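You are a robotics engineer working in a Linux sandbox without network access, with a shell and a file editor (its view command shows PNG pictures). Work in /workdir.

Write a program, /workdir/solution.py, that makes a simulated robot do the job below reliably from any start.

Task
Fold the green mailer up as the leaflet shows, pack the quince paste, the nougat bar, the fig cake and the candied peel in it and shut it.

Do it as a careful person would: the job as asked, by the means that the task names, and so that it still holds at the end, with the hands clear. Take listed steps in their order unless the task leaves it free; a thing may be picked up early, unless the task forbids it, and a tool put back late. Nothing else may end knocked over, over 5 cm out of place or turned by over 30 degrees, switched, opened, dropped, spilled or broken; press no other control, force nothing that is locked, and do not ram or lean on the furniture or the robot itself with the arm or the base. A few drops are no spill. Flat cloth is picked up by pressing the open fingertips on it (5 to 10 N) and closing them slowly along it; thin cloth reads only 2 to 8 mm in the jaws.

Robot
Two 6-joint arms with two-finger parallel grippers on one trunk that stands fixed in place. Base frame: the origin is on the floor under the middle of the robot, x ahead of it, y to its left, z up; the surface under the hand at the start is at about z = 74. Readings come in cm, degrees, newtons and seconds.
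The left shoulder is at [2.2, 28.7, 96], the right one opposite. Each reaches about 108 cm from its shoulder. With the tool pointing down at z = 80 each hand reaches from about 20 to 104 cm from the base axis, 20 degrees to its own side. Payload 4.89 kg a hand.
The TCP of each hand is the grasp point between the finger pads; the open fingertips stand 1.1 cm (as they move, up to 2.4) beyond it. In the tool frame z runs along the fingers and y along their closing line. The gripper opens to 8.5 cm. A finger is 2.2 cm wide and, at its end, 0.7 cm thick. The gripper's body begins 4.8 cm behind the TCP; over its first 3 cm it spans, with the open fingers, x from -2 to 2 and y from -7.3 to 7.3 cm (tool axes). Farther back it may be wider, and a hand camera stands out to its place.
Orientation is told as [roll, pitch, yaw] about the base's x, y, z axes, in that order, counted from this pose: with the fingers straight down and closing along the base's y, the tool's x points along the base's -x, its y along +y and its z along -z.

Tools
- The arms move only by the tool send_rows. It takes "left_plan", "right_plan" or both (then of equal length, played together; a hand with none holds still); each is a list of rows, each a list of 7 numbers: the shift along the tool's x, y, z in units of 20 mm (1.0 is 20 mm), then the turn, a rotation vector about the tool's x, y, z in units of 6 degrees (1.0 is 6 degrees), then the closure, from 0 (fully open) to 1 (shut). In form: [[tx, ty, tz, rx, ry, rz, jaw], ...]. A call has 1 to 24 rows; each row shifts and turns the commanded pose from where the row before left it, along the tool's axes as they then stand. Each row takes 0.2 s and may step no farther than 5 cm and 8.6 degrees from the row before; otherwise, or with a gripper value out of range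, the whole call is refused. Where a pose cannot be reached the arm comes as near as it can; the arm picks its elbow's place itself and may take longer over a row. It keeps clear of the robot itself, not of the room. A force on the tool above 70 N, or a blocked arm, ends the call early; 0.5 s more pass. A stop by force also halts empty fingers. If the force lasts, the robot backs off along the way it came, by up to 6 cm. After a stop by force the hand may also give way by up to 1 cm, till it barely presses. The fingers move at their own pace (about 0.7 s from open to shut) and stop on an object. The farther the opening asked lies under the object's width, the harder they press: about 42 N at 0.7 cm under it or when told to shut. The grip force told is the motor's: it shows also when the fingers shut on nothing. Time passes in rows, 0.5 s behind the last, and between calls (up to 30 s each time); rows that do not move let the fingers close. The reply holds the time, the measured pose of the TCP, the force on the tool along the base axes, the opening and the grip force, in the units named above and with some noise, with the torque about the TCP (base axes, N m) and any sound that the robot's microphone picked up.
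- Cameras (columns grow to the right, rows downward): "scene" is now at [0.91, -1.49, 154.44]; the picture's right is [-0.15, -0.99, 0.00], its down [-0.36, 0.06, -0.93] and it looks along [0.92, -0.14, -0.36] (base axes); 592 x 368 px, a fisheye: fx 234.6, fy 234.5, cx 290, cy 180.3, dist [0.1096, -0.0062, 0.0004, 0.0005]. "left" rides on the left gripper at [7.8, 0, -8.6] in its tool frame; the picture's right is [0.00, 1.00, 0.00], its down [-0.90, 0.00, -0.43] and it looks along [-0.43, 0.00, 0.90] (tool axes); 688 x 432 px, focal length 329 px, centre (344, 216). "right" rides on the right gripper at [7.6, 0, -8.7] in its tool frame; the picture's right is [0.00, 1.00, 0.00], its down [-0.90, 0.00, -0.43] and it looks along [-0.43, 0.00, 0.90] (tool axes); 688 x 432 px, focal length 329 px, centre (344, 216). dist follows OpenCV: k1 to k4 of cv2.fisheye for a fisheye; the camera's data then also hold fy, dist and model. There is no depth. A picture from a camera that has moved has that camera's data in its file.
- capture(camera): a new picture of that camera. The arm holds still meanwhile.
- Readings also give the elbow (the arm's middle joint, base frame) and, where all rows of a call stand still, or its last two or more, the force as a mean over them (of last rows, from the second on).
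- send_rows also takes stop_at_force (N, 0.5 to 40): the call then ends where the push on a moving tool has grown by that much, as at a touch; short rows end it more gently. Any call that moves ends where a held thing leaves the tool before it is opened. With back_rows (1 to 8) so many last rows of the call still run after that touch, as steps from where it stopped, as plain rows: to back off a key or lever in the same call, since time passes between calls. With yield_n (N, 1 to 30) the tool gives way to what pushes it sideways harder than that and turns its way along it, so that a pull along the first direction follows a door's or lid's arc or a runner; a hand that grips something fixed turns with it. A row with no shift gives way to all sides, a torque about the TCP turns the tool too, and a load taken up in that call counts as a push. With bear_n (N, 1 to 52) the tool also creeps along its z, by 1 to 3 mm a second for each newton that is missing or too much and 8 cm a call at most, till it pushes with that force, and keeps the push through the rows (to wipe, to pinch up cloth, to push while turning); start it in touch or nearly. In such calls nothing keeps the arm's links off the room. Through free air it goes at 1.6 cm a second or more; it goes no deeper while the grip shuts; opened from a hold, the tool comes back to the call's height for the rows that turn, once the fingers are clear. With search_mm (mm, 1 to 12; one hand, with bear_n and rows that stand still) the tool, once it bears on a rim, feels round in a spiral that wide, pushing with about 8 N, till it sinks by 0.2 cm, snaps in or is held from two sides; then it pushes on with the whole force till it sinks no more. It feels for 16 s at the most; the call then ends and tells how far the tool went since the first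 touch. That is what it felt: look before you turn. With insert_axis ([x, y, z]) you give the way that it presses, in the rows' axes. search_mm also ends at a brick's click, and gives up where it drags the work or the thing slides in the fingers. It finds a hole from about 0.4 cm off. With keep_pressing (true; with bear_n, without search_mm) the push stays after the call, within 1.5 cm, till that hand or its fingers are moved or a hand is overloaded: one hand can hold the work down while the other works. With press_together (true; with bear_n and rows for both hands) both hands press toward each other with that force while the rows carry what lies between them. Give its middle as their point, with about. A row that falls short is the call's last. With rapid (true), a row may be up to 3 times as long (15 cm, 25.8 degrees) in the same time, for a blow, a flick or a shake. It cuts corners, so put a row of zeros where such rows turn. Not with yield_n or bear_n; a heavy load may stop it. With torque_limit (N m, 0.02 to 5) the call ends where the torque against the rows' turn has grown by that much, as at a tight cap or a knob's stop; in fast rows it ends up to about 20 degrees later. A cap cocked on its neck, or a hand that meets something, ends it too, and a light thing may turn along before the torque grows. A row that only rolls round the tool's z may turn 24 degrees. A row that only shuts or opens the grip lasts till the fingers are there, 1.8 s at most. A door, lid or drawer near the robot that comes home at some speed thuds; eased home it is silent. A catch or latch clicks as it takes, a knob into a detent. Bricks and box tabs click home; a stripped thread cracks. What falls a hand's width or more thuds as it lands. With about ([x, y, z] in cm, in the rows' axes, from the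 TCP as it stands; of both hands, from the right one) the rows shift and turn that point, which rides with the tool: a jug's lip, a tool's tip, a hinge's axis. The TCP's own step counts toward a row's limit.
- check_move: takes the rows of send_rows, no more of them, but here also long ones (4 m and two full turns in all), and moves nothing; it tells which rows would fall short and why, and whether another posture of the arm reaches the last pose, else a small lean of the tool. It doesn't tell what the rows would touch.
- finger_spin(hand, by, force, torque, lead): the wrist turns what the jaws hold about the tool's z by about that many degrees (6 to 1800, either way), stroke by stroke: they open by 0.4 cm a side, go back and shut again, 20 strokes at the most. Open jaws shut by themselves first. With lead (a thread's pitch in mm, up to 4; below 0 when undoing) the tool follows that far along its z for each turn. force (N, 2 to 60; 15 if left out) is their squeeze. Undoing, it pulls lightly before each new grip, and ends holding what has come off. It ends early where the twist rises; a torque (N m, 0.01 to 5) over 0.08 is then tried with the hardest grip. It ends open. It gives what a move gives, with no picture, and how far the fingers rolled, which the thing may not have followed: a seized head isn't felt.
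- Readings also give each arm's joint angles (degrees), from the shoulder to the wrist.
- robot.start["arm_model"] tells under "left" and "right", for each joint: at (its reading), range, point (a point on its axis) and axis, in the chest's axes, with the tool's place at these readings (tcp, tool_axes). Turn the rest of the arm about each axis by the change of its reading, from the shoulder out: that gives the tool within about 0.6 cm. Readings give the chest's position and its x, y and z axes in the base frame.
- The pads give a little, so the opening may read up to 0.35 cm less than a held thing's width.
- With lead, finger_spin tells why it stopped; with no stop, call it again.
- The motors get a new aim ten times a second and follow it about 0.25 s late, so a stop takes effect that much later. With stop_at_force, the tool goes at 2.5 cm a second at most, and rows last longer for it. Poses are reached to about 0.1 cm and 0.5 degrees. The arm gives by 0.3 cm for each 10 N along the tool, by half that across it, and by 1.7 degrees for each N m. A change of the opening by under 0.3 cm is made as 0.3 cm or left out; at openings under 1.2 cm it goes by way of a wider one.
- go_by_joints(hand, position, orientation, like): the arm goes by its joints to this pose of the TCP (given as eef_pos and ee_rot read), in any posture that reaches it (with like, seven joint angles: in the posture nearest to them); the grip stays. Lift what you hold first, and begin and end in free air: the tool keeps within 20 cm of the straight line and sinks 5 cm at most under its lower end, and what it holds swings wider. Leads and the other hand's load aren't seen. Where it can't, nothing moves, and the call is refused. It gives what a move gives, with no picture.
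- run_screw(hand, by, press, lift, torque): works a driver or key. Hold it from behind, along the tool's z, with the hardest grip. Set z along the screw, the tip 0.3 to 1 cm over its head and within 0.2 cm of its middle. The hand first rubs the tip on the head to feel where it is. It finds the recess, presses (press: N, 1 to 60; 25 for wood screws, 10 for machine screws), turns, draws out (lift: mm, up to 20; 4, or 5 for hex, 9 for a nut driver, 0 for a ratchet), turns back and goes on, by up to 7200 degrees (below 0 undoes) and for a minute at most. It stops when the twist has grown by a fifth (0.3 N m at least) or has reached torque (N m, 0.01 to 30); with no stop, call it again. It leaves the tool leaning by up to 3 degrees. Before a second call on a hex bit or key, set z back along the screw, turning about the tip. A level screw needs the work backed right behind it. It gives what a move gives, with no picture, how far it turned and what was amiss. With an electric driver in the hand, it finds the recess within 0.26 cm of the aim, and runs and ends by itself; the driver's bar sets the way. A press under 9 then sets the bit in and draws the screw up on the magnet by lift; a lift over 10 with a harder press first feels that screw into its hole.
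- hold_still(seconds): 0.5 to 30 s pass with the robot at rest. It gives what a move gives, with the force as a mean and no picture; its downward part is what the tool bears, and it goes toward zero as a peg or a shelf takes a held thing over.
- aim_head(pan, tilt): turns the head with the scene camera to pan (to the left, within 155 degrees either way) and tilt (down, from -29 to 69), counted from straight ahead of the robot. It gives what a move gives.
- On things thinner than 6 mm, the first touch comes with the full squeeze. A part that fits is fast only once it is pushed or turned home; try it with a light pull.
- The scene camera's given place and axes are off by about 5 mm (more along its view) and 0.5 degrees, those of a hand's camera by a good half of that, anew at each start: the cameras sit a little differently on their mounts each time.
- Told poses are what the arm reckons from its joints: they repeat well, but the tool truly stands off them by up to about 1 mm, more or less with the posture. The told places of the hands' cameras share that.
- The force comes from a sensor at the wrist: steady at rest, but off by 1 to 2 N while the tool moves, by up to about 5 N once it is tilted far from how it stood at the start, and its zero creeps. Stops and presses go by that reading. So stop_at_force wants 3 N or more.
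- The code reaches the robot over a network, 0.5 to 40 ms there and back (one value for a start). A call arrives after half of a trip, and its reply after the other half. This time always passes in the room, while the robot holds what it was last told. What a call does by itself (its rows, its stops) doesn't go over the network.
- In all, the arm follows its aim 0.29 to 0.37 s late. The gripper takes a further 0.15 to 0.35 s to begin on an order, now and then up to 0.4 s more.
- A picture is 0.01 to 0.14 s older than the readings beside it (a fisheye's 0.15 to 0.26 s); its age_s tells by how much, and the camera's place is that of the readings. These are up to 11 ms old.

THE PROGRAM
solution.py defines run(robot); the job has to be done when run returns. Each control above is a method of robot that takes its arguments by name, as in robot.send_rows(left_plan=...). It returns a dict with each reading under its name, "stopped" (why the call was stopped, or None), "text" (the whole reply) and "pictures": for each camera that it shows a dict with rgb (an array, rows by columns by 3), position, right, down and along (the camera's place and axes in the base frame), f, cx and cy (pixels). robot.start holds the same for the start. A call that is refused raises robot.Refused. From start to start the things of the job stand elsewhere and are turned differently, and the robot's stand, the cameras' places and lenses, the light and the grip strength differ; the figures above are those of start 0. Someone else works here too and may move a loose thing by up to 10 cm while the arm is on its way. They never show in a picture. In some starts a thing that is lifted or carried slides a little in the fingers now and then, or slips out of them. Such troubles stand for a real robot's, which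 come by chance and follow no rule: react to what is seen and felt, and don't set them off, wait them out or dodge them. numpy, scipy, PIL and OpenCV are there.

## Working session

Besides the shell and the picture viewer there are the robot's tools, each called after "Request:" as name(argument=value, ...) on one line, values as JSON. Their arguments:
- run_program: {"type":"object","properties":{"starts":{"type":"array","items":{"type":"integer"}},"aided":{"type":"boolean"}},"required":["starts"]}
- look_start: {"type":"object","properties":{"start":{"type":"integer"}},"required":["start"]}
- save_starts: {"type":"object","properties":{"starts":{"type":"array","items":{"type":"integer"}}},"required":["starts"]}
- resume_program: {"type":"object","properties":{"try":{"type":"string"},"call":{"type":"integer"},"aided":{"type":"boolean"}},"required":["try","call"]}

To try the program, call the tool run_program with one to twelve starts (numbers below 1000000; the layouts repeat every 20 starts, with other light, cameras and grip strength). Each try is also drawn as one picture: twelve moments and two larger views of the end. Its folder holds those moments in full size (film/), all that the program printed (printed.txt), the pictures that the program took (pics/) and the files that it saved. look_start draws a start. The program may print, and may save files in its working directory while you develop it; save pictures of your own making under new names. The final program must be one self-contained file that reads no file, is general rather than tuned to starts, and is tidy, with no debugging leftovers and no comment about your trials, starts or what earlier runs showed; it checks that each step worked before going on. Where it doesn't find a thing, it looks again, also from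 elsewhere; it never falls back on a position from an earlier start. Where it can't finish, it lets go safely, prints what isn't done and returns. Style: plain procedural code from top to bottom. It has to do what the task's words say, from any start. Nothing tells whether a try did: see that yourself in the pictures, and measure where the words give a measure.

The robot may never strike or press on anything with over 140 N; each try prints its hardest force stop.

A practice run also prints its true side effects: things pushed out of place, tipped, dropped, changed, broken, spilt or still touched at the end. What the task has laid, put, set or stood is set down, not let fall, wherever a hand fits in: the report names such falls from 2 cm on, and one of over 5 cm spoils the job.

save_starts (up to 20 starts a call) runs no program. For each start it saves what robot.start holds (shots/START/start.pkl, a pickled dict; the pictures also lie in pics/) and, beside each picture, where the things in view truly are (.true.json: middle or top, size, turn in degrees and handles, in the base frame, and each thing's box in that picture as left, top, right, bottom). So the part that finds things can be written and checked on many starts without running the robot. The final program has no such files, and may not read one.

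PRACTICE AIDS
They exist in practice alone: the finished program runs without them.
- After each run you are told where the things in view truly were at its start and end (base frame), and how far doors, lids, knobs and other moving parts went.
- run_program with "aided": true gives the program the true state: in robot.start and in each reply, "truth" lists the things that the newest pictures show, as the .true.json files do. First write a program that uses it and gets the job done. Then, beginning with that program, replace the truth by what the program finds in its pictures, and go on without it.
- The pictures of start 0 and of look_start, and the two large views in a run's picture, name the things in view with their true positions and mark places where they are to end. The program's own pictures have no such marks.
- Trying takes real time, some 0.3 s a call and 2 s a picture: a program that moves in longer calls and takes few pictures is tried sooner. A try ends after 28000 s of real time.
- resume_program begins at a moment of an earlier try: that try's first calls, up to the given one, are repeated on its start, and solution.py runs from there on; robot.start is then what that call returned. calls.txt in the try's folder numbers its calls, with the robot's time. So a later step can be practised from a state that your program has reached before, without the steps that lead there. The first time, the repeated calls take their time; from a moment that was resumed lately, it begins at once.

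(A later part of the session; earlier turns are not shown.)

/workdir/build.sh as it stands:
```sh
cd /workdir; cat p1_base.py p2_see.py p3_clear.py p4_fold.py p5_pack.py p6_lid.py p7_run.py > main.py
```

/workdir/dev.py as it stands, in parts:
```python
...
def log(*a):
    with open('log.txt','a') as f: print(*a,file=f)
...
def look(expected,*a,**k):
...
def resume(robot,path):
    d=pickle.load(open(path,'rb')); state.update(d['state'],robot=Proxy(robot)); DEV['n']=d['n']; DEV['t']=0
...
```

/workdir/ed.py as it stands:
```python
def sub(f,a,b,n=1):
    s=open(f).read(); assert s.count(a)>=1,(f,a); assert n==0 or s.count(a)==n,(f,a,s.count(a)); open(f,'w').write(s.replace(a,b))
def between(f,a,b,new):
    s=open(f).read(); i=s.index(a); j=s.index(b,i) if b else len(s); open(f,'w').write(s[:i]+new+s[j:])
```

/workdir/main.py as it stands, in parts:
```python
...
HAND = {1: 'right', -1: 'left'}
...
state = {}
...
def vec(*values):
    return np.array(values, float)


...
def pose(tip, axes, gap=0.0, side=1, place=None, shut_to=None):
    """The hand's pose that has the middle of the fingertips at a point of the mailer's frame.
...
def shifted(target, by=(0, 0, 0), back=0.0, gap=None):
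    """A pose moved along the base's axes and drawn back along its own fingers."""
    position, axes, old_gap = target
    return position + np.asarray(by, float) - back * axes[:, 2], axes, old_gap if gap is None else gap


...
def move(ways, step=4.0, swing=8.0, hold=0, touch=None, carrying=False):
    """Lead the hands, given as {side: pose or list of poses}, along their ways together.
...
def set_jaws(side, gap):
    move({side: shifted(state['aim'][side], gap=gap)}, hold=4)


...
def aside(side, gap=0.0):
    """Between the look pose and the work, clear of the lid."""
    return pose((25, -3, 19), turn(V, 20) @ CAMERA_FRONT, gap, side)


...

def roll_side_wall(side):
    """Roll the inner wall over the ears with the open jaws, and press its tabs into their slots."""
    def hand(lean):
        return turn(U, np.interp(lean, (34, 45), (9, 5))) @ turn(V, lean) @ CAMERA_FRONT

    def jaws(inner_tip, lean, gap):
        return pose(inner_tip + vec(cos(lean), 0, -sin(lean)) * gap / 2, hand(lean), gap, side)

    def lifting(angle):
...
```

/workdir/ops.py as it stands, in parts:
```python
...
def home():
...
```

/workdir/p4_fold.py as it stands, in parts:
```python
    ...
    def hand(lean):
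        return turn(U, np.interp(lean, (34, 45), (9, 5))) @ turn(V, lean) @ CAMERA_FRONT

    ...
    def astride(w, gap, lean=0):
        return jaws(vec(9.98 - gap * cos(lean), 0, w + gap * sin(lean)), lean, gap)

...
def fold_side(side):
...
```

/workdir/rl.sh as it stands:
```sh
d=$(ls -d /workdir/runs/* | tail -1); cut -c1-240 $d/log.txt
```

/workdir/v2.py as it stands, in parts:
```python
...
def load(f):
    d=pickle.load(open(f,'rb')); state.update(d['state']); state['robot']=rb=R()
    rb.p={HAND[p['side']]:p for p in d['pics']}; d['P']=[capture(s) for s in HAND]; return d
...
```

Request:
resume_program(try="050_start100", call=187, aided=true)

```text
start 100: the program ran to its end; ended at 469 s after 53 calls; force stops 0; side effects: none; picture: runs/052_start100/film.png
truly, at the start (base frame, cm): green mailer middle [77.8, -14.6, 74.1], turned -36.0 degrees; quince paste middle [95.0, 26.0, 74.9], turned 106.0 degrees; green mailer inside top [78.0, -14.3, 74.3], turned -36.0 degrees; nougat bar middle [67.8, 10.9, 74.8], turned -150.0 degrees; fig cake middle [65.6, -35.8, 74.9], turned 165.0 degrees; candied peel middle [99.5, -34.9, 74.8], turned 132.0 degrees; green mailer left inner wall middle [62.4, -3.2, 74.1], turned to 0.0 degrees (shut 90.0, open 0.0); green mailer left wall top middle [64.9, -5.1, 74.1], turned to 0.0 degrees (shut 90.0, open 0.0); green mailer left back ear middle [73.1, -0.7, 74.1], turned to 0.0 degrees (shut 90.0, open 0.0); green mailer left outer wall middle [67.5, -7.0, 74.1], turned to -0.0 degrees (shut 90.0, open 0.0); green mailer left lid wing middle [79.2, 5.5, 74.1], turned to 0.0 degrees (shut 90.0, open 0.0); green mailer front wall middle [72.7, -21.4, 74.1], turned to 0.0 degrees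 (shut 90.0, open 0.0); green mailer left front ear middle [63.2, -14.3, 74.1], turned to -0.0 degrees (shut 90.0, open 0.0); green mailer right front ear middle [82.5, -28.5, 74.1], turned to -0.0 degrees (shut 90.0, open 0.0)
truly, at the end (base frame, cm): green mailer middle [68.5, 0.3, 74.1], turned -90.0 degrees; quince paste middle [76.4, 46.1, 74.9], turned 107.0 degrees; green mailer inside top [68.9, 0.3, 74.3], turned -90.0 degrees; nougat bar middle [67.1, 38.0, 74.8], turned -150.0 degrees; fig cake middle [65.6, -35.8, 74.9], turned 165.0 degrees; candied peel middle [76.2, -38.0, 74.8], turned 132.0 degrees; green mailer right front ear middle [65.4, -9.3, 76.9], turned to 86.1 degrees (shut 90.0, open 0.0); green mailer right lid wing middle [76.7, -10.4, 85.1], turned to 0.0 degrees (shut 90.0, open 0.0); green mailer right back ear middle [71.8, -9.4, 77.0], turned to 83.1 degrees (shut 90.0, open 0.0); green mailer front wall middle [62.8, 0.3, 77.0], turned to 89.6 degrees (shut 90.0, open 0.0); green mailer lid middle [76.6, 0.4, 85.0], turned to -21.7 degrees (shut 90.0, open 0.0); green mailer right outer wall middle [68.6, -12.4, 74.2], turned to 0.7 degrees (shut 90.0, open 0.0); green mailer right wall top middle [68.6, -15.6, 74.2], turned to 1.1 degrees (shut 90.0, open 0.0); green mailer tuck flap middle [79.8, 0.4, 92.3], turned to -0.0 degrees (shut 90.0, open 0.0); green mailer right inner wall middle [68.6, -18.8, 74.4], turned to 0.4 degrees (shut 90.0, open 0.0); green mailer back wall middle [74.3, 0.4, 77.1], turned to 87.9 degrees (shut 90.0, open 0.0)
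truly, parts that move: green mailer left inner wall turns from 90 (shut) to 0 (open) degrees: 0 at the start, 0 to 110.2 on the way, 87.8 at the end; green mailer left wall top turns from 90 (shut) to 0 (open) degrees: 0 at the start, -0.7 to 92.7 on the way, 91.5 at the end; green mailer left back ear turns from 90 (shut) to 0 (open) degrees: 0 at the start, -48.3 to 146.2 on the way, 89.5 at the end; green mailer left outer wall turns from 90 (shut) to 0 (open) degrees: -0 at the start, -0.1 to 90.4 on the way, 89.5 at the end; green mailer left lid wing turns from 90 (shut) to 0 (open) degrees: 0 at the start, 0 to 0.1 on the way, 0.1 at the end; green mailer front wall turns from 90 (shut) to 0 (open) degrees: 0 at the start, -0.3 to 144 on the way, 89.6 at the end; green mailer left front ear turns from 90 (shut) to 0 (open) degrees: -0 at the start, -21.3 to 148.6 on the way, 89.5 at the end; green mailer right front ear turns from 90 (shut) to 0 (open) degrees: -0 at the start, -21.3 to 147.1 on the way, 86.1 at the end
```

```bash
cd /workdir && sh rl.sh | sed -E 's/roll_side_wall/r/; s/\|r [^A-Z]*F[^A-Z]*//; s/LLW=[-0-9]* //' | head -24; ls $(ls -d runs/* | tail -1)/pics/*.png | sed 's/.*\///' | tr '\n' ' '
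```

```text
#198  r:794 |l -22.0 0.1 4.6 F -1 0 -1 g5.51/0 BW=81 FW=90 LFE=87 LIW=1 LOW=40 LWT=1 
#200  r:795 |l -11.0 0.0 7.6 F -3 0 -1 g5.51/0 FW=90 LBE=90 LFE=90 LIW=8 LOW=90 LWT=10 
#202  r:796 |l -8.1 -0.0 4.7 F -3 1 2 g5.54/0 FW=90 LBE=90 LFE=90 LIW=22 LOW=90 LWT=63 
#204  r:798 |l -8.1 0.0 4.1 F -1 -1 2 g4.68/1 FW=90 LBE=90 LFE=90 LIW=38 LOW=90 LWT=71 
#206  r:798 |l -8.4 0.0 3.4 F -0 -0 2 g3.53/1 FW=90 LBE=90 LFE=90 LIW=53 LOW=90 LWT=80 
#208  r:799 |l -8.3 0.0 1.2 F -1 -0 2 g3.28/1 BW=84 FW=90 LBE=90 LFE=90 LIW=65 LOW=90 LWT=89 
#210  r:802 |l -8.6 0.1 1.5 F -0 -0 -1 g2.88/2 BW=84 FW=90 LBE=89 LFE=90 LIW=68 LOW=89 LWT=90 
  !! #211 r:802<fold_side:823 stopped in row 5 (left hand): the held thing left the tool; the commanded pose is now the measured one
#213  r:802 |l -8.9 0.1 1.9 F -4 0 -0 g2.41/3 BW=84 FW=89 LBE=90 LFE=90 LIW=71 LOW=90 LWT=91 tilt 1
#215  r:802 |l -9.1 0.1 2.2 F -3 1 -3 g2.16/8 BW=84 FW=89 LBE=89 LFE=89 LIW=78 LOW=89 LWT=87 tilt 1
#217  r:802 |l -9.4 0.0 2.6 F -3 0 -3 g1.73/9 BW=84 FW=90 LBE=89 LFE=90 LIW=93 LOW=89 LWT=77 tilt 2
#219  r:802 |l -9.5 0.0 2.9 F -3 0 -4 g1.40/10 BW=84 FW=91 LBE=89 LFE=90 LIW=102 LOW=89 LWT=72 tilt 3
#221  set_jaws:188 |l -9.6 0.0 2.8 F -4 0 -3 g0.97/26 FW=91 LBE=90 LFE=90 LIW=110 LOW=90 LWT=70 tilt 3
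#223  r:804 |l -9.5 0.1 1.8 F -6 -2 13 g0.97/26 FW=90 LBE=90 LFE=90 LIW=109 LOW=90 LWT=71 
#225  set_jaws:188 |l -9.4 -0.0 1.1 F -0 0 -0 g2.05/0 BW=84 FW=89 LBE=90 LFE=90 LIW=106 LOW=90 LWT=73 tilt 1
#227  r:806 |l -9.0 -0.0 2.8 F -3 -0 -2 g2.09/2 BW=84 FW=90 LBE=90 LFE=90 LIW=104 LOW=90 LWT=75 tilt 1
#229  r:807 |l -9.0 0.0 8.0 F -1 1 -0 g2.05/0 FW=90 LBE=90 LFE=90 LIW=101 LOW=90 LWT=78 tilt 3
#231  r:809 |l -9.4 -0.0 7.1 F -0 1 2 g0.00/16 FW=90 LBE=90 LFE=90 LIW=101 LOW=90 LWT=78 tilt 2
  !! #232 r:810<fold_side:823 heard: click, click
#233  r:810 |l -9.4 -0.0 6.1 F -3 -4 22 g0.00/16 FW=90 LBE=90 LFE=90 LIW=88 LOW=90 LWT=93 tilt 1
  !! #234 r:811<fold_side:823 stopped in row 2 (left hand): the held thing left the tool; the commanded pose is now the measured one
#236  r:811 |l -9.4 -0.0 8.0 F -0 -0 -0 g0.00/19 FW=90 LBE=90 LFE=90 LIW=88 LOW=90 LWT=92 
#238  r:814 |l -25.0 -3.0 19.0 F 0 0 -0 g0.00/19 BW=88 FW=90 LFE=90 LIW=88 LOW=90 LWT=92 tilt 1
224_scene.png 236_right.png 238_right.png 240_right.png 242_right.png 244_right.png 246_right.png 248_right.png 251_right.png 253_right.png 255_right.png 257_right.png 260_right.png 262_right.png 264_right.png 266_right.png 268_right.png 270_right.png 272_right.png 275_right.png 277_right.png 
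```

```bash
cd /workdir && python3 - <<'E'
from ed import *
between('p4_fold.py',"    set_jaws(side, 0)\n    move({side: shifted(state['aim'][side], -1.9 * W)}","def fold_side",'''    set_jaws(side, 0)
    move({side: shifted(state['aim'][side], -1.3 * W)}, step=0.2, hold=2, touch=20)
    # The outer finger keeps the wall upright while the inner one climbs onto its top and presses the tabs home.
    set_jaws(side, 2)
    for w, gap, lean in ((3, 2, 0), (4, 2.3, 15), (4.7, 2.3, 30), (5.1, 2.3, 45), (5.6, 1.25, 48)):
        move({side: astride(w, gap, lean)}, step=0.5, swing=5, hold=1)
    move({side: astride(4.4, 1.25, 48)}, step=0.2, hold=3)
    move({side: astride(7.2, 1.25, 48)}, step=0.7)
    for v, w in ((0, 5), (-3, 4.8), (1.6, 4.7)):
        if state['clicks'] >= clicks_before + 2:
            break
        move({side: [pose((9.4, v, height), hand(0), 0, side) for height in (8.5, 7)]}, step=1.5, hold=3)
        move({side: pose((9.4, v, w), hand(0), 0, side)}, step=0.3, hold=2)
        move({side: pose((9.4, v, 8), hand(0), 0, side)}, step=1.5)
    move({side: [shifted(state['aim'][side], back=4), aside(side)]})


''')
E
sh build.sh; cat > solution.py <<'E'
exec(compile(open('/workdir/dev.py').read(),'dev.py','exec'))
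import glob
def run(robot):
    c=robot.start['clock']
    f=min(glob.glob('/workdir/runs/050*/*_fold_side.pkl'),key=lambda f:np.linalg.norm(pickle.load(open(f,'rb'))['state']['reply']['left_eef_pos']-vec(*robot.start['left_eef_pos']))+abs(pickle.load(open(f,'rb'))['state']['reply']['clock']-c))
    resume(robot,f); log(f)
    try:
        for s in (-1,1): fold_side(s); look({HAND[s]+' outer wall':90})
    except Exception: log(traceback.format_exc()[-600:])
E
```

```text
(no output)
```

Request:
resume_program(try="050_start100", call=187, aided=true)

```text
start 100: the program ran to its end; ended at 588 s after 97 calls; force stops 0; side effects: none; picture: runs/053_start100/film.png
truly, at the start (base frame, cm): green mailer middle [77.8, -14.6, 74.1], turned -36.0 degrees; quince paste middle [95.0, 26.0, 74.9], turned 106.0 degrees; green mailer inside top [78.0, -14.3, 74.3], turned -36.0 degrees; nougat bar middle [67.8, 10.9, 74.8], turned -150.0 degrees; fig cake middle [65.6, -35.8, 74.9], turned 165.0 degrees; candied peel middle [99.5, -34.9, 74.8], turned 132.0 degrees; green mailer left inner wall middle [62.4, -3.2, 74.1], turned to 0.0 degrees (shut 90.0, open 0.0); green mailer left wall top middle [64.9, -5.1, 74.1], turned to 0.0 degrees (shut 90.0, open 0.0); green mailer left back ear middle [73.1, -0.7, 74.1], turned to 0.0 degrees (shut 90.0, open 0.0); green mailer left outer wall middle [67.5, -7.0, 74.1], turned to -0.0 degrees (shut 90.0, open 0.0); green mailer left lid wing middle [79.2, 5.5, 74.1], turned to 0.0 degrees (shut 90.0, open 0.0); green mailer front wall middle [72.7, -21.4, 74.1], turned to 0.0 degrees (shut 90.0, open 0.0); green mailer left front ear middle [63.2, -14.3, 74.1], turned to -0.0 degrees (shut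 90.0, open 0.0); green mailer right front ear middle [82.5, -28.5, 74.1], turned to -0.0 degrees (shut 90.0, open 0.0)
truly, at the end (base frame, cm): green mailer middle [68.5, 0.4, 74.1], turned -89.0 degrees; quince paste middle [76.4, 46.1, 74.9], turned 107.0 degrees; green mailer inside top [68.9, 0.4, 74.3], turned -89.0 degrees; nougat bar middle [67.1, 38.0, 74.8], turned -150.0 degrees; fig cake middle [65.6, -35.8, 74.9], turned 165.0 degrees; candied peel middle [76.2, -38.0, 74.8], turned 132.0 degrees; green mailer left lid wing middle [76.7, 11.3, 85.0], turned to 0.1 degrees (shut 90.0, open 0.0); green mailer right lid wing middle [77.1, -10.3, 85.0], turned to 0.0 degrees (shut 90.0, open 0.0); green mailer left inner wall middle [68.3, 11.1, 80.2], turned to 63.0 degrees (shut 90.0, open 0.0); green mailer right inner wall middle [68.7, -10.3, 80.0], turned to 64.4 degrees (shut 90.0, open 0.0); green mailer tuck flap middle [80.3, 0.6, 92.2], turned to -0.0 degrees (shut 90.0, open 0.0); green mailer left wall top middle [68.3, 13.8, 79.0], turned to 47.8 degrees (shut 90.0, open 0.0); green mailer right wall top middle [68.7, -13.1, 78.9], turned to 50.5 degrees (shut 90.0, open 0.0); green mailer lid middle [76.9, 0.5, 84.9], turned to -21.6 degrees (shut 90.0, open 0.0); green mailer right front ear middle [65.3, -9.3, 77.1], turned to 86.4 degrees (shut 90.0, open 0.0); green mailer left front ear middle [65.0, 9.9, 77.1], turned to 87.3 degrees (shut 90.0, open 0.0)
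truly, parts that move: green mailer left inner wall turns from 90 (shut) to 0 (open) degrees: 0 at the start, 0 to 110.6 on the way, 63 at the end; green mailer left wall top turns from 90 (shut) to 0 (open) degrees: 0 at the start, -0.5 to 93.4 on the way, 47.8 at the end; green mailer left back ear turns from 90 (shut) to 0 (open) degrees: 0 at the start, 0 to 95.8 on the way, 85 at the end; green mailer left outer wall turns from 90 (shut) to 0 (open) degrees: -0 at the start, -0 to 90.4 on the way, 50.7 at the end; green mailer left lid wing turns from 90 (shut) to 0 (open) degrees: 0 at the start, 0 to 0.1 on the way, 0.1 at the end; green mailer front wall turns from 90 (shut) to 0 (open) degrees: 0 at the start, 0 to 91.6 on the way, 85.1 at the end; green mailer left front ear turns from 90 (shut) to 0 (open) degrees: -0 at the start, -0 to 90 on the way, 87.3 at the end; green mailer right front ear turns from 90 (shut) to 0 (open) degrees: -0 at the start, -0 to 90 on the way, 86.4 at the end
```

```bash
cd /workdir && sh rl.sh | grep -v 'held thing' | cut -c1-150;  grep roll_side $(ls -d runs/* | tail -1)/trace.txt | sed -E 's/<fold_side:[0-9]*//; s/roll_side_wall/r/; s/ \|r [^h]*/ /; s/\[[0-9]+\] //; s/set_jaws:188</J/' | cut -c1-90 | sed -n '11,26p'
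```

```text
/workdir/runs/050_start100/s0187_fold_side.pkl
#236 [496] look place 68.5 0.3 -89.4 err -0.02 -0.04 -0.4 ag 0.97 clicks 0 FW=86/86 BW=86/86 lid=-23/-22 RFE=87/86 LFE=90/87 RBE=96/96 LBE=89/85 LOW=5
#284 [587] look place 68.5 0.3 -88.8 err 0.02 -0.05 0.2 ag 0.97 clicks 0 ROW=51/51 RWT=45/50 RIW=74/64
#207 r:802 |l -9.4 0.0 2.6 F -2 -0 -4 g1.69/9 
#208 r:802 |l -9.5 0.1 2.9 F -3 -0 -4 g1.44/11 
#209 Jr:803 |l -9.7 0.1 2.8 F -3 -0 -6 g1.01/24 
#210 r:804 |l -9.5 0.1 2.0 F -4 -0 2 g0.97/24 
#211 Jr:806 |l -9.5 -0.0 1.8 F 1 -0 1 g2.05/0 
#212 r:808 |l -9.1 0.0 2.9 F -3 1 -2 g2.12/3 
#213 r:808 |l -8.9 0.0 4.4 F -2 0 -2 g2.41/2 
#214 r:808 |l -9.0 0.0 5.3 F -2 0 -1 g2.38/2 
#215 r:808 |l -9.1 -0.0 5.9 F -2 0 -1 g2.38/1 
#216 r:808 |l -9.6 0.0 6.1 F -1 -0 -1 g1.94/15 
#217 r:809 |l -9.6 0.0 5.2 F -2 1 7 g1.87/15 
#218 r:810 |l -9.7 -0.0 7.6 F -3 0 -4 g1.55/9 
#219 r:814 |l -9.4 -0.0 8.3 F -1 0 0 g0.04/0 hand): the held thing left the tool; the comm
#220 r:814 |l -9.4 0.0 7.0 F -1 0 2 g0.04/0 
#221 r:815 |l -9.2 0.0 6.2 F 2 -5 27 g0.00/5 
#222 r:816 |l -9.4 0.0 8.0 F -1 -0 -1 g0.04/0 
```

```bash
cd /workdir && ls -la && cat solution.py && wc -l p*.py main.py main_v1.py
```

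```text
total 2952
drwxr-xr-x  6 agent agent   4096 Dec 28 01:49 .
drwxr-xr-x 22 root  root    4096 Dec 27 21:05 ..
-rw-r--r--  1 agent agent    102 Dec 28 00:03 build.sh
-rw-r--r--  1 agent agent   1581 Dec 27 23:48 c1.py
-rw-r--r--  1 agent agent   1773 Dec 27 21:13 cam.py
-rw-r--r--  1 agent agent    316 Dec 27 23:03 d1.py
-rw-r--r--  1 agent agent   1572 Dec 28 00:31 d2.py
-rw-r--r--  1 agent agent   1055 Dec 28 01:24 d3.txt
-rw-r--r--  1 agent agent   5511 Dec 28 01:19 dev.py
-rw-r--r--  1 agent agent   5554 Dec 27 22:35 dry.py
-rw-r--r--  1 agent agent    450 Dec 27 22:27 e1.py
-rw-r--r--  1 agent agent    279 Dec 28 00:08 ed.py
-rw-r--r--  1 agent agent 892300 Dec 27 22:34 hv0.pkl
-rw-r--r--  1 agent agent 892300 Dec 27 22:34 hv1.pkl
-rw-r--r--  1 agent agent 892300 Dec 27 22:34 hv2.pkl
-rwxr-xr-x  1 agent agent    105 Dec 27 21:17 last.sh
-rw-r--r--  1 agent agent   5127 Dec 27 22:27 lib0.py
-rw-r--r--  1 agent agent    326 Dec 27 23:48 m2.py
-rw-r--r--  1 agent agent  52703 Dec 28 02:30 main.py
-rw-r--r--  1 agent agent  52390 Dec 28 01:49 main_v1.py
-rw-r--r--  1 agent agent   1208 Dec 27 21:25 mont.py
-rw-r--r--  1 agent agent  15858 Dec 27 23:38 ops.py
-rw-r--r--  1 agent agent  15322 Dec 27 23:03 ops_old.py
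-rw-r--r--  1 agent agent    961 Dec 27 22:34 ov.py
-rw-r--r--  1 agent agent   7755 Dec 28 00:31 p1_base.py
-rw-r--r--  1 agent agent  15318 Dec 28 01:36 p2_see.py
-rw-r--r--  1 agent agent   7305 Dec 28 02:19 p3_clear.py
-rw-r--r--  1 agent agent  12005 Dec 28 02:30 p4_fold.py
-rw-r--r--  1 agent agent   1394 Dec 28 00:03 p5_pack.py
-rw-r--r--  1 agent agent   4378 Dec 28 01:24 p6_lid.py
-rw-r--r--  1 agent agent   4548 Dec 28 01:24 p7_run.py
drwxr-xr-x  2 agent agent   4096 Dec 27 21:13 pics
-rw-r--r--  1 agent agent     61 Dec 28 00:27 rl.sh
-rw-r--r--  1 agent agent    386 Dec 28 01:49 rs.sh
drwxr-xr-x 65 agent agent   4096 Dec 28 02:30 runs
drwxr-xr-x 22 agent agent   4096 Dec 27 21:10 shots
-rw-r--r--  1 agent agent    525 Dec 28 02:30 solution.py
drwxr-xr-x  3 agent agent   4096 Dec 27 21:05 start0
-rw-r--r--  1 agent agent    628 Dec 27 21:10 summ.py
-rw-r--r--  1 agent agent    712 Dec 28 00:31 t.py
-rw-r--r--  1 agent agent    558 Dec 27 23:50 v1.py
-rw-r--r--  1 agent agent    819 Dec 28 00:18 v2.py
-rw-r--r--  1 agent agent    471 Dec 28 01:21 v3.py
-rw-r--r--  1 agent agent    595 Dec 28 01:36 v4.py
-rw-r--r--  1 agent agent    441 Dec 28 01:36 v5.py
exec(compile(open('/workdir/dev.py').read(),'dev.py','exec'))
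import glob
def run(robot):
    c=robot.start['clock']
    f=min(glob.glob('/workdir/runs/050*/*_fold_side.pkl'),key=lambda f:np.linalg.norm(pickle.load(open(f,'rb'))['state']['reply']['left_eef_pos']-vec(*robot.start['left_eef_pos']))+abs(pickle.load(open(f,'rb'))['state']['reply']['clock']-c))
    resume(robot,f); log(f)
    try:
        for s in (-1,1): fold_side(s); look({HAND[s]+' outer wall':90})
    except Exception: log(traceback.format_exc()[-600:])
   199 p1_base.py
   278 p2_see.py
   147 p3_clear.py
   245 p4_fold.py
    31 p5_pack.py
    89 p6_lid.py
   111 p7_run.py
  1100 main.py
  1097 main_v1.py
  3297 total
```

```bash
cd /workdir && cat p1_base.py p2_see.py
```

```text
"""Fold the green mailer, pack the four sweets in it and shut it.

Lengths are in cm and angles in degrees. The mailer's own frame has u to the right along the front wall,
v from the front wall to the lid and w up, with its origin on the table under the middle of the floor panel.
Work on one side is written for the right side (side = 1) and mirrored for the left (side = -1).
"""
import re

import cv2
import numpy as np
from scipy import ndimage
from scipy.spatial.transform import Rotation

U, V, W = np.eye(3)
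TABLE = 74.0
OPEN = 8.5
HAND = {1: 'right', -1: 'left'}

# Tool axes with the fingers straight down, named after the side on which the hand camera stands.
CAMERA_FRONT = np.array([-V, -U, -W]).T
CAMERA_OUTSIDE = np.array([U, -V, -W]).T

# Length, width and height of each carton, and its range of hue and least saturation where the table looks like WOOD.
SWEETS = {
    'quince paste': ((6.2, 4.0, 1.8), (23, 35), 0.65),
    'candied peel': ((6.4, 3.8, 1.7), (41, 55), 0.65),
    'fig cake': ((5.6, 4.2, 1.8), (295, 350), 0.3),
    'nougat bar': ((7.0, 3.4, 1.7), (195, 230), 0.3),
}
WOOD = np.array([200, 165, 110])

state = {}


class Trouble(Exception):
    """A step could not be carried out."""


# ---------------------------------------------------------------- geometry

def vec(*values):
    return np.array(values, float)


def sin(angle):
    return np.sin(np.radians(angle))


def cos(angle):
    return np.cos(np.radians(angle))


def turn(axis, angle):
    return Rotation.from_rotvec(axis * np.radians(angle)).as_matrix()


def wrap(angle, period=360):
    return (angle + period / 2) % period - period / 2


def to_base(point, place=None):
    """A point of the mailer's frame in the base frame; place is the mailer's x, y and yaw."""
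    x, y, yaw = state['place'] if place is None else place
    return vec(x, y, TABLE) + np.asarray(point, float) @ turn(W, yaw).T


def tip_length(gap):
    """How far the fingertips stand beyond the TCP at this opening."""
    return np.sqrt(5.75 ** 2 - (gap / 2 - 0.57) ** 2) - 3.32


def tip_radius(axes, direction):
    """Half the size of the shut fingertips along a direction."""
    return 1.1 * abs(direction @ axes[:, 0]) + 0.7 * abs(direction @ axes[:, 1])


def pose(tip, axes, gap=0.0, side=1, place=None, shut_to=None):
    """The hand's pose that has the middle of the fingertips at a point of the mailer's frame.

    With shut_to, the fingertips get there once the jaws have closed to that opening.
    """
    place = state['place'] if place is None else place
    mirror = np.diag([side, 1, 1])
    axes = turn(W, place[2]) @ mirror @ axes @ np.diag([1, side, 1])
    length = tip_length(gap if shut_to is None else shut_to)
    return to_base(mirror @ np.asarray(tip, float), place) - length * axes[:, 2], axes, gap


def base_pose(tip, axes, gap=0.0, side=1):
    """As pose, in a frame that faces the robot: u is the distance to the side and v the base's x."""
    return pose(tip, axes, gap, side, place=(0, 0, -90))


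def shifted(target, by=(0, 0, 0), back=0.0, gap=None):
    """A pose moved along the base's axes and drawn back along its own fingers."""
    position, axes, old_gap = target
    return position + np.asarray(by, float) - back * axes[:, 2], axes, old_gap if gap is None else gap


# ---------------------------------------------------------------- moving the arms

def measured(side):
    reply, hand = state['reply'], HAND[side]
    axes = Rotation.from_euler('xyz', reply[hand + '_ee_rot'], degrees=True).as_matrix() @ np.diag([-1, 1, -1])
    return vec(*reply[hand + '_eef_pos']), axes


def finger_gap(side):
    return state['reply'][HAND[side] + '_finger_gap']


def holding(side):
    return state['reply'][HAND[side] + '_finger_force'] > 2.5 and finger_gap(side) > 0.15


def take_reply(reply):
    state['reply'] = reply
    state['clicks'] += sum(line.count('click') for line in reply['text'].splitlines() if line.startswith('heard'))


def wait(seconds):
    take_reply(state['robot'].hold_still(seconds=seconds))


def between(start, goal, step, swing):
    """Even steps of both hands from one pair of poses to the next."""
    spin = {s: Rotation.from_matrix(start[s][1].T @ goal[s][1]).as_rotvec() for s in HAND}
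    need = max(max(np.linalg.norm(goal[s][0] - start[s][0]) / step, np.degrees(np.linalg.norm(spin[s])) / swing)
               for s in HAND)
    count = max(1, int(np.ceil(need - 1e-6)))
    return [{s: (start[s][0] + (goal[s][0] - start[s][0]) * k / count,
                 start[s][1] @ Rotation.from_rotvec(spin[s] * k / count).as_matrix(), goal[s][2]) for s in HAND}
            for k in range(1, count + 1)]


def row(start, goal):
    shift = start[1].T @ (goal[0] - start[0]) / 2
    spin = np.degrees(Rotation.from_matrix(start[1].T @ goal[1]).as_rotvec()) / 6
    return [float(x) for x in (*shift, *spin, np.clip(1 - goal[2] / OPEN, 0, 1))]


def take_out_drift(sides):
    """Rows are relative and their errors add up: a hand that rests unloaded is where it was last told to be."""
    for side in sides:
        position, (aim, axes, gap) = measured(side)[0], state['aim'][side]
        force = np.linalg.norm(state['reply'][HAND[side] + '_contact_force'])
        if force < 3 and not holding(side) and np.linalg.norm(position - aim) < 0.4:
            state['aim'] = {**state['aim'], side: (position, axes, gap)}


def move(ways, step=4.0, swing=8.0, hold=0, touch=None, carrying=False):
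    """Lead the hands, given as {side: pose or list of poses}, along their ways together.

    With touch, the move ends where it meets that force and True is returned.
    """
    ways = {s: way if isinstance(way, list) else [way] for s, way in ways.items()}
    todo = [state['aim']]
    for k in range(max(map(len, ways.values()))):
        goal = {s: ways[s][min(k, len(ways[s]) - 1)] if s in ways else state['aim'][s] for s in HAND}
        todo += between(todo[-1], goal, step, swing)
    todo = todo[1:] + todo[-1:] * hold
    options = {'stop_at_force': touch} if touch else {}
    while todo:
        part = [state['aim']] + todo[:24]
        plans = {HAND[s] + '_plan': [row(a[s], b[s]) for a, b in zip(part, part[1:])] for s in HAND}
        take_reply(state['robot'].send_rows(**plans, **options))
        stopped, text = state['reply']['stopped'], state['reply']['text']
        if not stopped and not re.search('out of reach|short', text):
            state['aim'], todo = part[-1], todo[24:]
            if not todo:
                take_out_drift([s for s in HAND if np.allclose(part[-2][s][0], part[-1][s][0])
                                and part[0][s][2] == part[-1][s][2]])
            continue
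        found = re.search(r'row (\d+)', text)
        done = min(int(found.group(1)) if found else 1, len(part) - 1) - 1
        state['aim'] = {s: (*measured(s), todo[done][s][2]) for s in HAND}
        if stopped and 'held thing' in stopped and not carrying:
            # Card that slides between or off the fingers is no loss: go on.
            todo = between(state['aim'], todo[done], step, swing) + todo[done + 1:]
        elif stopped and touch and 'held thing' not in stopped:
            return True
        else:
            raise Trouble(stopped or 'a pose is out of reach')
    return False


def set_jaws(side, gap):
    move({side: shifted(state['aim'][side], gap=gap)}, hold=4)


def look_pose(side, slant=0):
    """High beside the mailer with the hand camera on it, swung by slant toward the lid."""
    swing = turn(W, slant)
    return pose(swing @ vec(16, -1, 27), swing @ turn(V, 17) @ CAMERA_OUTSIDE, OPEN, side)


def aside(side, gap=0.0):
    """Between the look pose and the work, clear of the lid."""
    return pose((25, -3, 19), turn(V, 20) @ CAMERA_FRONT, gap, side)


# ---------------------------------------------------------------- seeing

# The right half of the blank. Each panel has its parent, the crease it turns about (a point and the axis)
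# and its outline. The floor's own angle is its tilt when the half-folded blank rocks back onto its lid.
HALF_BLANK = {
    'floor': (None, (0, 5.65), -U, [(9.83, -5.65), (9.83, 5.65)]),
    'front wall': ('floor', (0, -5.65), -U, [(9.5, -11.32), (9.5, -5.65)]),
    'back wall': ('floor', (0, 5.65), U, [(9.5, 5.65), (9.5, 11.45)]),
    'lid': ('back wall', (0, 11.45), U, [(8.7, 11.45), (8.7, 22.39)]),
    'tuck flap': ('lid', (0, 22.39), U, [(8.17, 22.39), (8.17, 25.7), (7.45, 26.9), (6.3, 27.4)]),
    '# front ear': ('front wall', (9.5, 0), -V,
                    [(9.5, -5.85), (14.57, -5.85), (14.57, -9.6), (12.1, -10.95), (9.5, -11.1)]),
    '# back ear': ('back wall', (9.5, 0), -V, [(9.5, 5.85), (14.57, 5.85), (14.57, 9.6), (12.1, 10.95), (9.5, 11.1)]),
    '# outer wall': ('floor', (9.83, 0), -V, [(9.83, -5.7), (15.64, -5.7), (15.64, 5.7), (9.83, 5.7)]),
    '# wall top': ('# outer wall', (15.64, 0), -V, [(15.64, -5.3), (16.31, -5.3), (16.31, 5.3), (15.64, 5.3)]),
    '# inner wall': ('# wall top', (16.31, 0), -V, [(16.31, -5.25), (21.72, -5.0), (21.72, 5.0), (16.31, 5.25)]),
    '# wing': ('lid', (8.7, 0), -V,
               [(8.7, 11.75), (10, 12.2), (11.3, 13.25), (12.5, 14.75), (13.45, 16.5), (13.45, 20.05), (8.7, 21.7)]),
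}


def whole_blank():
    panels = {}
    for name, (parent, point, axis, outline) in HALF_BLANK.items():
        point, outline = vec(*point, 0.15), np.array([(*corner, 0.15) for corner in outline])
        if '#' not in name:
            panels[name] = parent, point, axis, np.vstack([outline, outline[::-1] * (-1, 1, 1)])
            continue
        for side, hand in HAND.items():
            mirror = vec(side, 1, 1)
            panels[name.replace('#', hand)] = parent.replace('#', hand), point * mirror, axis * side, outline * mirror
    return panels


PANELS = whole_blank()
FLAT = dict.fromkeys(PANELS, 0.0)


def folded_panels(place, folds):
    """The outline and the normal of each panel in the base frame."""
    frames, result = {None: (turn(W, place[2]), to_base((0, 0, 0), place))}, []
    for name, (parent, point, axis, outline) in PANELS.items():
        (axes, origin), bend = frames[parent], turn(axis, folds[name])
        axes, origin = frames[name] = axes @ bend, origin + axes @ (point - bend @ point)
        result.append((origin + outline @ axes.T, axes[:, 2]))
    return result


def capture(side):
    """A picture of this hand's camera, with masks of its green parts and of what the open fingers leave free."""
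    picture = dict(state['robot'].capture(camera=HAND[side])['pictures'][HAND[side]], side=side)
    picture['smooth'] = cv2.GaussianBlur(picture['rgb'].astype(np.float32), (0, 0), 0.8)
    red, green, blue = cv2.split(picture['smooth'])
    picture['green'] = ((green > 1.15 * red + 3) & (green > blue)).astype(np.float32)
    picture['free'] = np.ones_like(red)
    finger = np.array([(1.3, 0.8), (0, 0.8), (0, 0.57), (0.4, 0.57), (0.3, 0.28), (0.31, 0.08), (0.52, 0.08),
                       (0.8, 0.33), (1.3, 0.52)])
    for sign in (1, -1):
        corners = finger * (sign, 1) * picture['f'] + (picture['cx'], picture['cy'])
        cv2.fillPoly(picture['free'], [corners.astype(np.int32)], 0)
    # What lies within the green, such as print, cut edges and cartons, tells nothing about the mailer's outline.
    joined = cv2.morphologyEx(picture['green'], cv2.MORPH_CLOSE, cv2.getStructuringElement(cv2.MORPH_ELLIPSE, (11, 11)))
    picture['telling'] = picture['free'] * (ndimage.binary_fill_holes(joined) == picture['green'])
    return picture


def camera_frame(picture, mount=None):
    """The camera's place and axes, corrected by how it sits on its mount (a shift and a turn in its own axes)."""
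    mount = state['mount'][picture['side']] if mount is None else mount
    axes = np.array([picture['right'], picture['down'], picture['along']]).T
    return picture['position'] + axes @ mount[:3], axes @ turn(mount[3:], 1)


def project(picture, points, mount=None):
    position, axes = camera_frame(picture, mount)
    local = (points - position) @ axes
    return picture['f'] * local[..., :2] / np.maximum(local[..., 2:], 1) + (picture['cx'], picture['cy'])


def on_plane(picture, pixels, height):
    position, axes = camera_frame(picture)
    local = (np.reshape(pixels, (-1, 2)) - (picture['cx'], picture['cy'])) / picture['f']
    rays = np.column_stack([local, np.ones(len(local))]) @ axes.T
    return position + rays * ((TABLE + height - position[2]) / np.minimum(rays[:, 2:], -0.01))


def from_above(picture, layer, xs, ys, height=0.0):
    """A layer of the picture as it falls on a level grid, with rows along x."""
    pixels = project(picture, np.stack(np.broadcast_arrays(xs[:, None], ys, TABLE + height), -1)).astype(np.float32)
    return cv2.remap(picture[layer], pixels, None, cv2.INTER_LINEAR)


def misfit(pictures, place, folds, blur, mounts=None):
    """Where the mailer, drawn in this place and with these folds, differs from the green in the pictures."""
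    panels, parts = folded_panels(place, folds), []
    for picture in pictures:
        mount = mounts[picture['side']] if mounts else None
        rows, columns = picture['green'].shape
        eye, size = camera_frame(picture, mount)[0], (columns // 4, rows // 4)
        drawn = np.zeros((2 * rows, 2 * columns), np.uint8)
        for outline, normal in panels:
            face = outline + 0.15 * normal * np.sign(normal @ (eye - outline[0]))
            cv2.fillPoly(drawn, [np.round((2 * project(picture, face, mount) + 0.5) * 16).astype(np.int32)], 255, shift=4)
        drawn = cv2.resize(drawn, (columns, rows), interpolation=cv2.INTER_AREA) / np.float32(255)
        difference = cv2.resize((drawn - picture['green']) * picture['telling'], size, interpolation=cv2.INTER_AREA)
        parts.append(cv2.GaussianBlur(difference, (0, 0), blur).ravel())
    return np.concatenate(parts)


def settle(errors, values, nudges, stiffness, blurs=(3, 3, 1.5, 1.5, 0.7, 0.7, 0.7)):
    """Gauss-Newton from coarse to fine; stiffness ties each value to its first guess."""
    first, values, tie = np.array(values, float), np.array(values, float), np.diag(stiffness) ** 2
    for blur in blurs:
        error = errors(values, blur)
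        slopes = np.array([(errors(values + nudge, blur) - errors(values - nudge, blur)) / (2 * nudge.sum())
                           for nudge in np.diag(nudges)])
        values -= np.linalg.solve(slopes @ slopes.T + tie, slopes @ error + tie @ (values - first))
    return values


def agreement(pictures, place, folds):
    """How well the drawn mailer is covered by green, from 0 to 1."""
    missing = np.maximum(misfit(pictures, place, folds, 0.3), 0).sum()
    whole = misfit([dict(picture, green=0 * picture['green']) for picture in pictures], place, folds, 0.3).sum()
    return 1 - (missing + 100) / (whole + 100)


def find_blank(pictures):
    """The place of the flat blank: its outline is tried at every yaw on a view from above."""
    xs, ys = np.arange(0, 130.0), np.arange(-85, 85.0)
    green = sum(from_above(p, 'green', xs, ys) * from_above(p, 'free', xs, ys) for p in pictures)
    seen = sum(from_above(p, 'free', xs, ys) for p in pictures)
    votes = ((2 * green - seen) / np.maximum(seen, 1)).astype(np.float32)
    tries = []
    for yaw in range(-180, 180, 5):
        shape = np.zeros((61, 61), np.float32)
        for outline, _ in folded_panels((30, 30, yaw), FLAT):
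            cv2.fillPoly(shape, [np.round(outline[:, 1::-1]).astype(np.int32)], 1)
        _, score, _, (column, line) = cv2.minMaxLoc(cv2.matchTemplate(votes, shape, cv2.TM_CCORR))
        tries.append((score, xs[line + 30], ys[column + 30], yaw))
    place = settle(lambda place, blur: misfit(pictures, place, FLAT, blur), max(tries)[1:], (0.1, 0.1, 0.3), [0.01] * 3)
    return place if agreement(pictures, place, FLAT) > 0.9 else None


def find_sweets(pictures, height=1.75):
    """The x, y and yaw of each carton: a white label with the carton's colour round it. The nearest view counts."""
    found = {}
    for picture in pictures:
        red, green, blue = cv2.split(picture['smooth'])
        wood = (red > green) & (green > 1.22 * blue) & (green > 0.72 * red) & (red > 80)
        if not wood.any():
            continue
        balanced = picture['smooth'] * (WOOD / np.median(picture['smooth'][wood], axis=0)).astype(np.float32)
        hue, saturation, value = cv2.split(cv2.cvtColor(balanced, cv2.COLOR_RGB2HSV))
        white = (saturation < 0.32) & (value > 100) & ((hue < 130) | (saturation < 0.15))
        for contour in cv2.findContours(white.astype(np.uint8), cv2.RETR_LIST, cv2.CHAIN_APPROX_SIMPLE)[0]:
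            hull = cv2.convexHull(contour)
            area = cv2.contourArea(hull)
            corners = on_plane(picture, hull, height)[:, :2].astype(np.float32)
            (x, y), size, yaw = cv2.minAreaRect(corners)
            length, width, yaw = max(size), min(size), yaw + 90 * (size[1] > size[0])
            if not (area > 60 and 3.4 < length < 6.5 and 1.5 < width < 3.8
                    and cv2.contourArea(corners) > 0.75 * length * width):
                continue
            rim = [(a * (length / 2 + out), b * (width / 2 + out), height) for out in (0.3, 0.5, 0.7, 0.9)
                   for t in np.linspace(-1, 1, 9) for a, b in ((t, 1), (t, -1), (1, t), (-1, t))]
            pixels = project(picture, to_base(rim, (x, y, yaw))).astype(np.float32)[None]
            free, rim_hue, rim_saturation = (cv2.remap(layer, pixels, None, cv2.INTER_NEAREST)
                                             for layer in (picture['free'], hue, saturation))
            for name, (_, (low, high), least) in SWEETS.items():
                share = np.mean((low < rim_hue) & (rim_hue < high) & (rim_saturation > least))
                if free.min() > 0 and share > 0.15 and area > found.get(name, [0])[0]:
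                    found[name] = area, vec(x, y, yaw)
    return {name: place for name, (_, place) in found.items()}


def find_edge(pictures):
    """The x of the table's near edge, where the wood gives way to the redder floor."""
    xs, ys, lines = np.arange(25, 75, 0.1), np.arange(-36, 37.0), []
    for picture in pictures:
        red, green, _ = cv2.split(from_above(picture, 'smooth', xs, ys))
        usable = (from_above(picture, 'free', xs, ys) > 0.99) & (green < red)
        lines.append(np.ma.array(green / (red + 1), mask=~usable))
    lines = np.ma.hstack(lines)
    seen = lines.count(axis=1) > 15
    xs, profile = xs[seen], np.ma.median(lines[seen], axis=1).filled()
    steps = np.convolve(profile, [1] * 15 + [-1] * 15, 'valid') / 15
    return xs[np.argmax(steps) + 15] if steps.max() > 0.08 else None


def guesses(name):
    """The angles to try for a crease; the three creases of a side wall are tried together."""
    if 'outer wall' not in name:
        return [{name: angle} for angle in range(-40, 161, 10)]
    names = name, name.replace('outer wall', 'wall top'), name.replace('outer', 'inner')
    sprung = [(outer, *rest) for outer in range(0, 76, 15) for rest in ((0, 0), (45, 10), (45, 40), (45, 75))]
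    return [dict(zip(names, angles)) for angles in sprung + [(90, 90, 90)]]


def fit_mailer(pictures, place, folds, changed):
    """The mailer's place and folds that best match the pictures; the changed creases may stand at any angle."""
    def cost(place, folds):
        return np.square(misfit(pictures, place, folds, 1)).sum()

    def errors(values, blur):
        return misfit(pictures, values[:3], dict(zip(folds, values[3:])), blur)

    expected, folds = dict(folds), dict(folds)
    for _ in range(2):
        for name in changed:
            folds.update(min(guesses(name), key=lambda guess: cost(place, {**folds, **guess})
                             + 0.05 * abs(guess[name] - expected[name])))
        place = settle(lambda place, blur: misfit(pictures, place, folds, blur), place, (0.2, 0.2, 0.6), [0.01] * 3,
                       blurs=(6, 4, 2))
    stiffness = [100 if name == 'floor' and name not in changed or 'top' in name else 0.1 for name in folds]
    values = settle(errors, [*place, *folds.values()], [0.1, 0.1, 0.3] + [2] * len(folds), [0.01] * 3 + stiffness,
                    blurs=(2, 1.5, 1, 0.7, 0.7))
    return values[:3], dict(zip(folds, values[3:]))


def take_pictures(poses):
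    move(poses, hold=2)
    return [capture(side) for side in HAND]


def survey(near=46, far=68, out=28):
    """Pictures of the whole table from both hands."""
    return [picture for x in (near, far)
            for picture in take_pictures({side: base_pose((out, x, 33), CAMERA_FRONT, OPEN, side) for side in HAND})]


def over_blank(place):
    """Pictures of the flat blank from its left and right."""
    middle = (*to_base((0, 4.5, 0), place)[:2], -90)
    return take_pictures({side: pose((18, -2, 31), turn(V, 10) @ CAMERA_OUTSIDE, OPEN, side, middle) for side in HAND})


def calibrate():
    """Find the blank, and from views with the wrists turned two ways, how each camera sits on its mount."""
    for where in ((46, 68, 28), (52, 76, 16), (42, 62, 40)):
        place = find_blank(survey(*where))
        if place is None:
            continue
        middle = (*to_base((0, 4.5, 0), place)[:2], -90)
        front = take_pictures({side: pose((15, -4, 31), CAMERA_FRONT, OPEN, side, middle) for side in HAND})
        sides = over_blank(place)
        first, second = find_blank(front), find_blank(sides)
        if first is None or second is None or np.hypot(*(first - second)[:2]) > 1.5:
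            continue
        values = settle(lambda v, blur: misfit(front + sides, v[:3], FLAT, blur, {1: v[3:9], -1: v[9:]}),
                        [*second] + [0] * 12, [0.1, 0.1, 0.3] + [0.1, 0.1, 0.2, 0.2, 0.2, 0.3] * 2, [0.01] * 3 + [1] * 12)
        state.update(place=values[:3], mount={1: values[3:9], -1: values[9:]})
        state['edge'] = find_edge(sides)
        if state['edge']:
            return
    raise Trouble('the flat mailer on its table was not found')


def look(expected):
    """Look at the mailer from both sides and bring its place and folds up to date; some creases were just moved."""
    folds = {**state['folds'], **expected}
    for _ in range(3):
        pictures = take_pictures({side: [look_pose(side), look_pose(side, -25 * side)] for side in HAND})
        move({side: look_pose(side) for side in HAND})
        place, fitted = fit_mailer(pictures, state['place'], folds, expected)
        if agreement(pictures, place, fitted) < 0.85:
            around = [state['place'] + (x, y, yaw) for x in range(-12, 13, 3) for y in range(-12, 13, 3)
                      for yaw in range(-40, 41, 10)]
            place = min(around, key=lambda place: np.square(misfit(pictures, place, folds, 2)).sum())
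            place, fitted = fit_mailer(pictures, place, folds, expected)
        moved = np.hypot(*(place - state['place'])[:2])
        state['place'] = place
        if moved < 4 and agreement(pictures, place, fitted) > 0.8:
            state['folds'] = fitted
            return pictures
    raise Trouble('the mailer is not to be seen as it should be')
```

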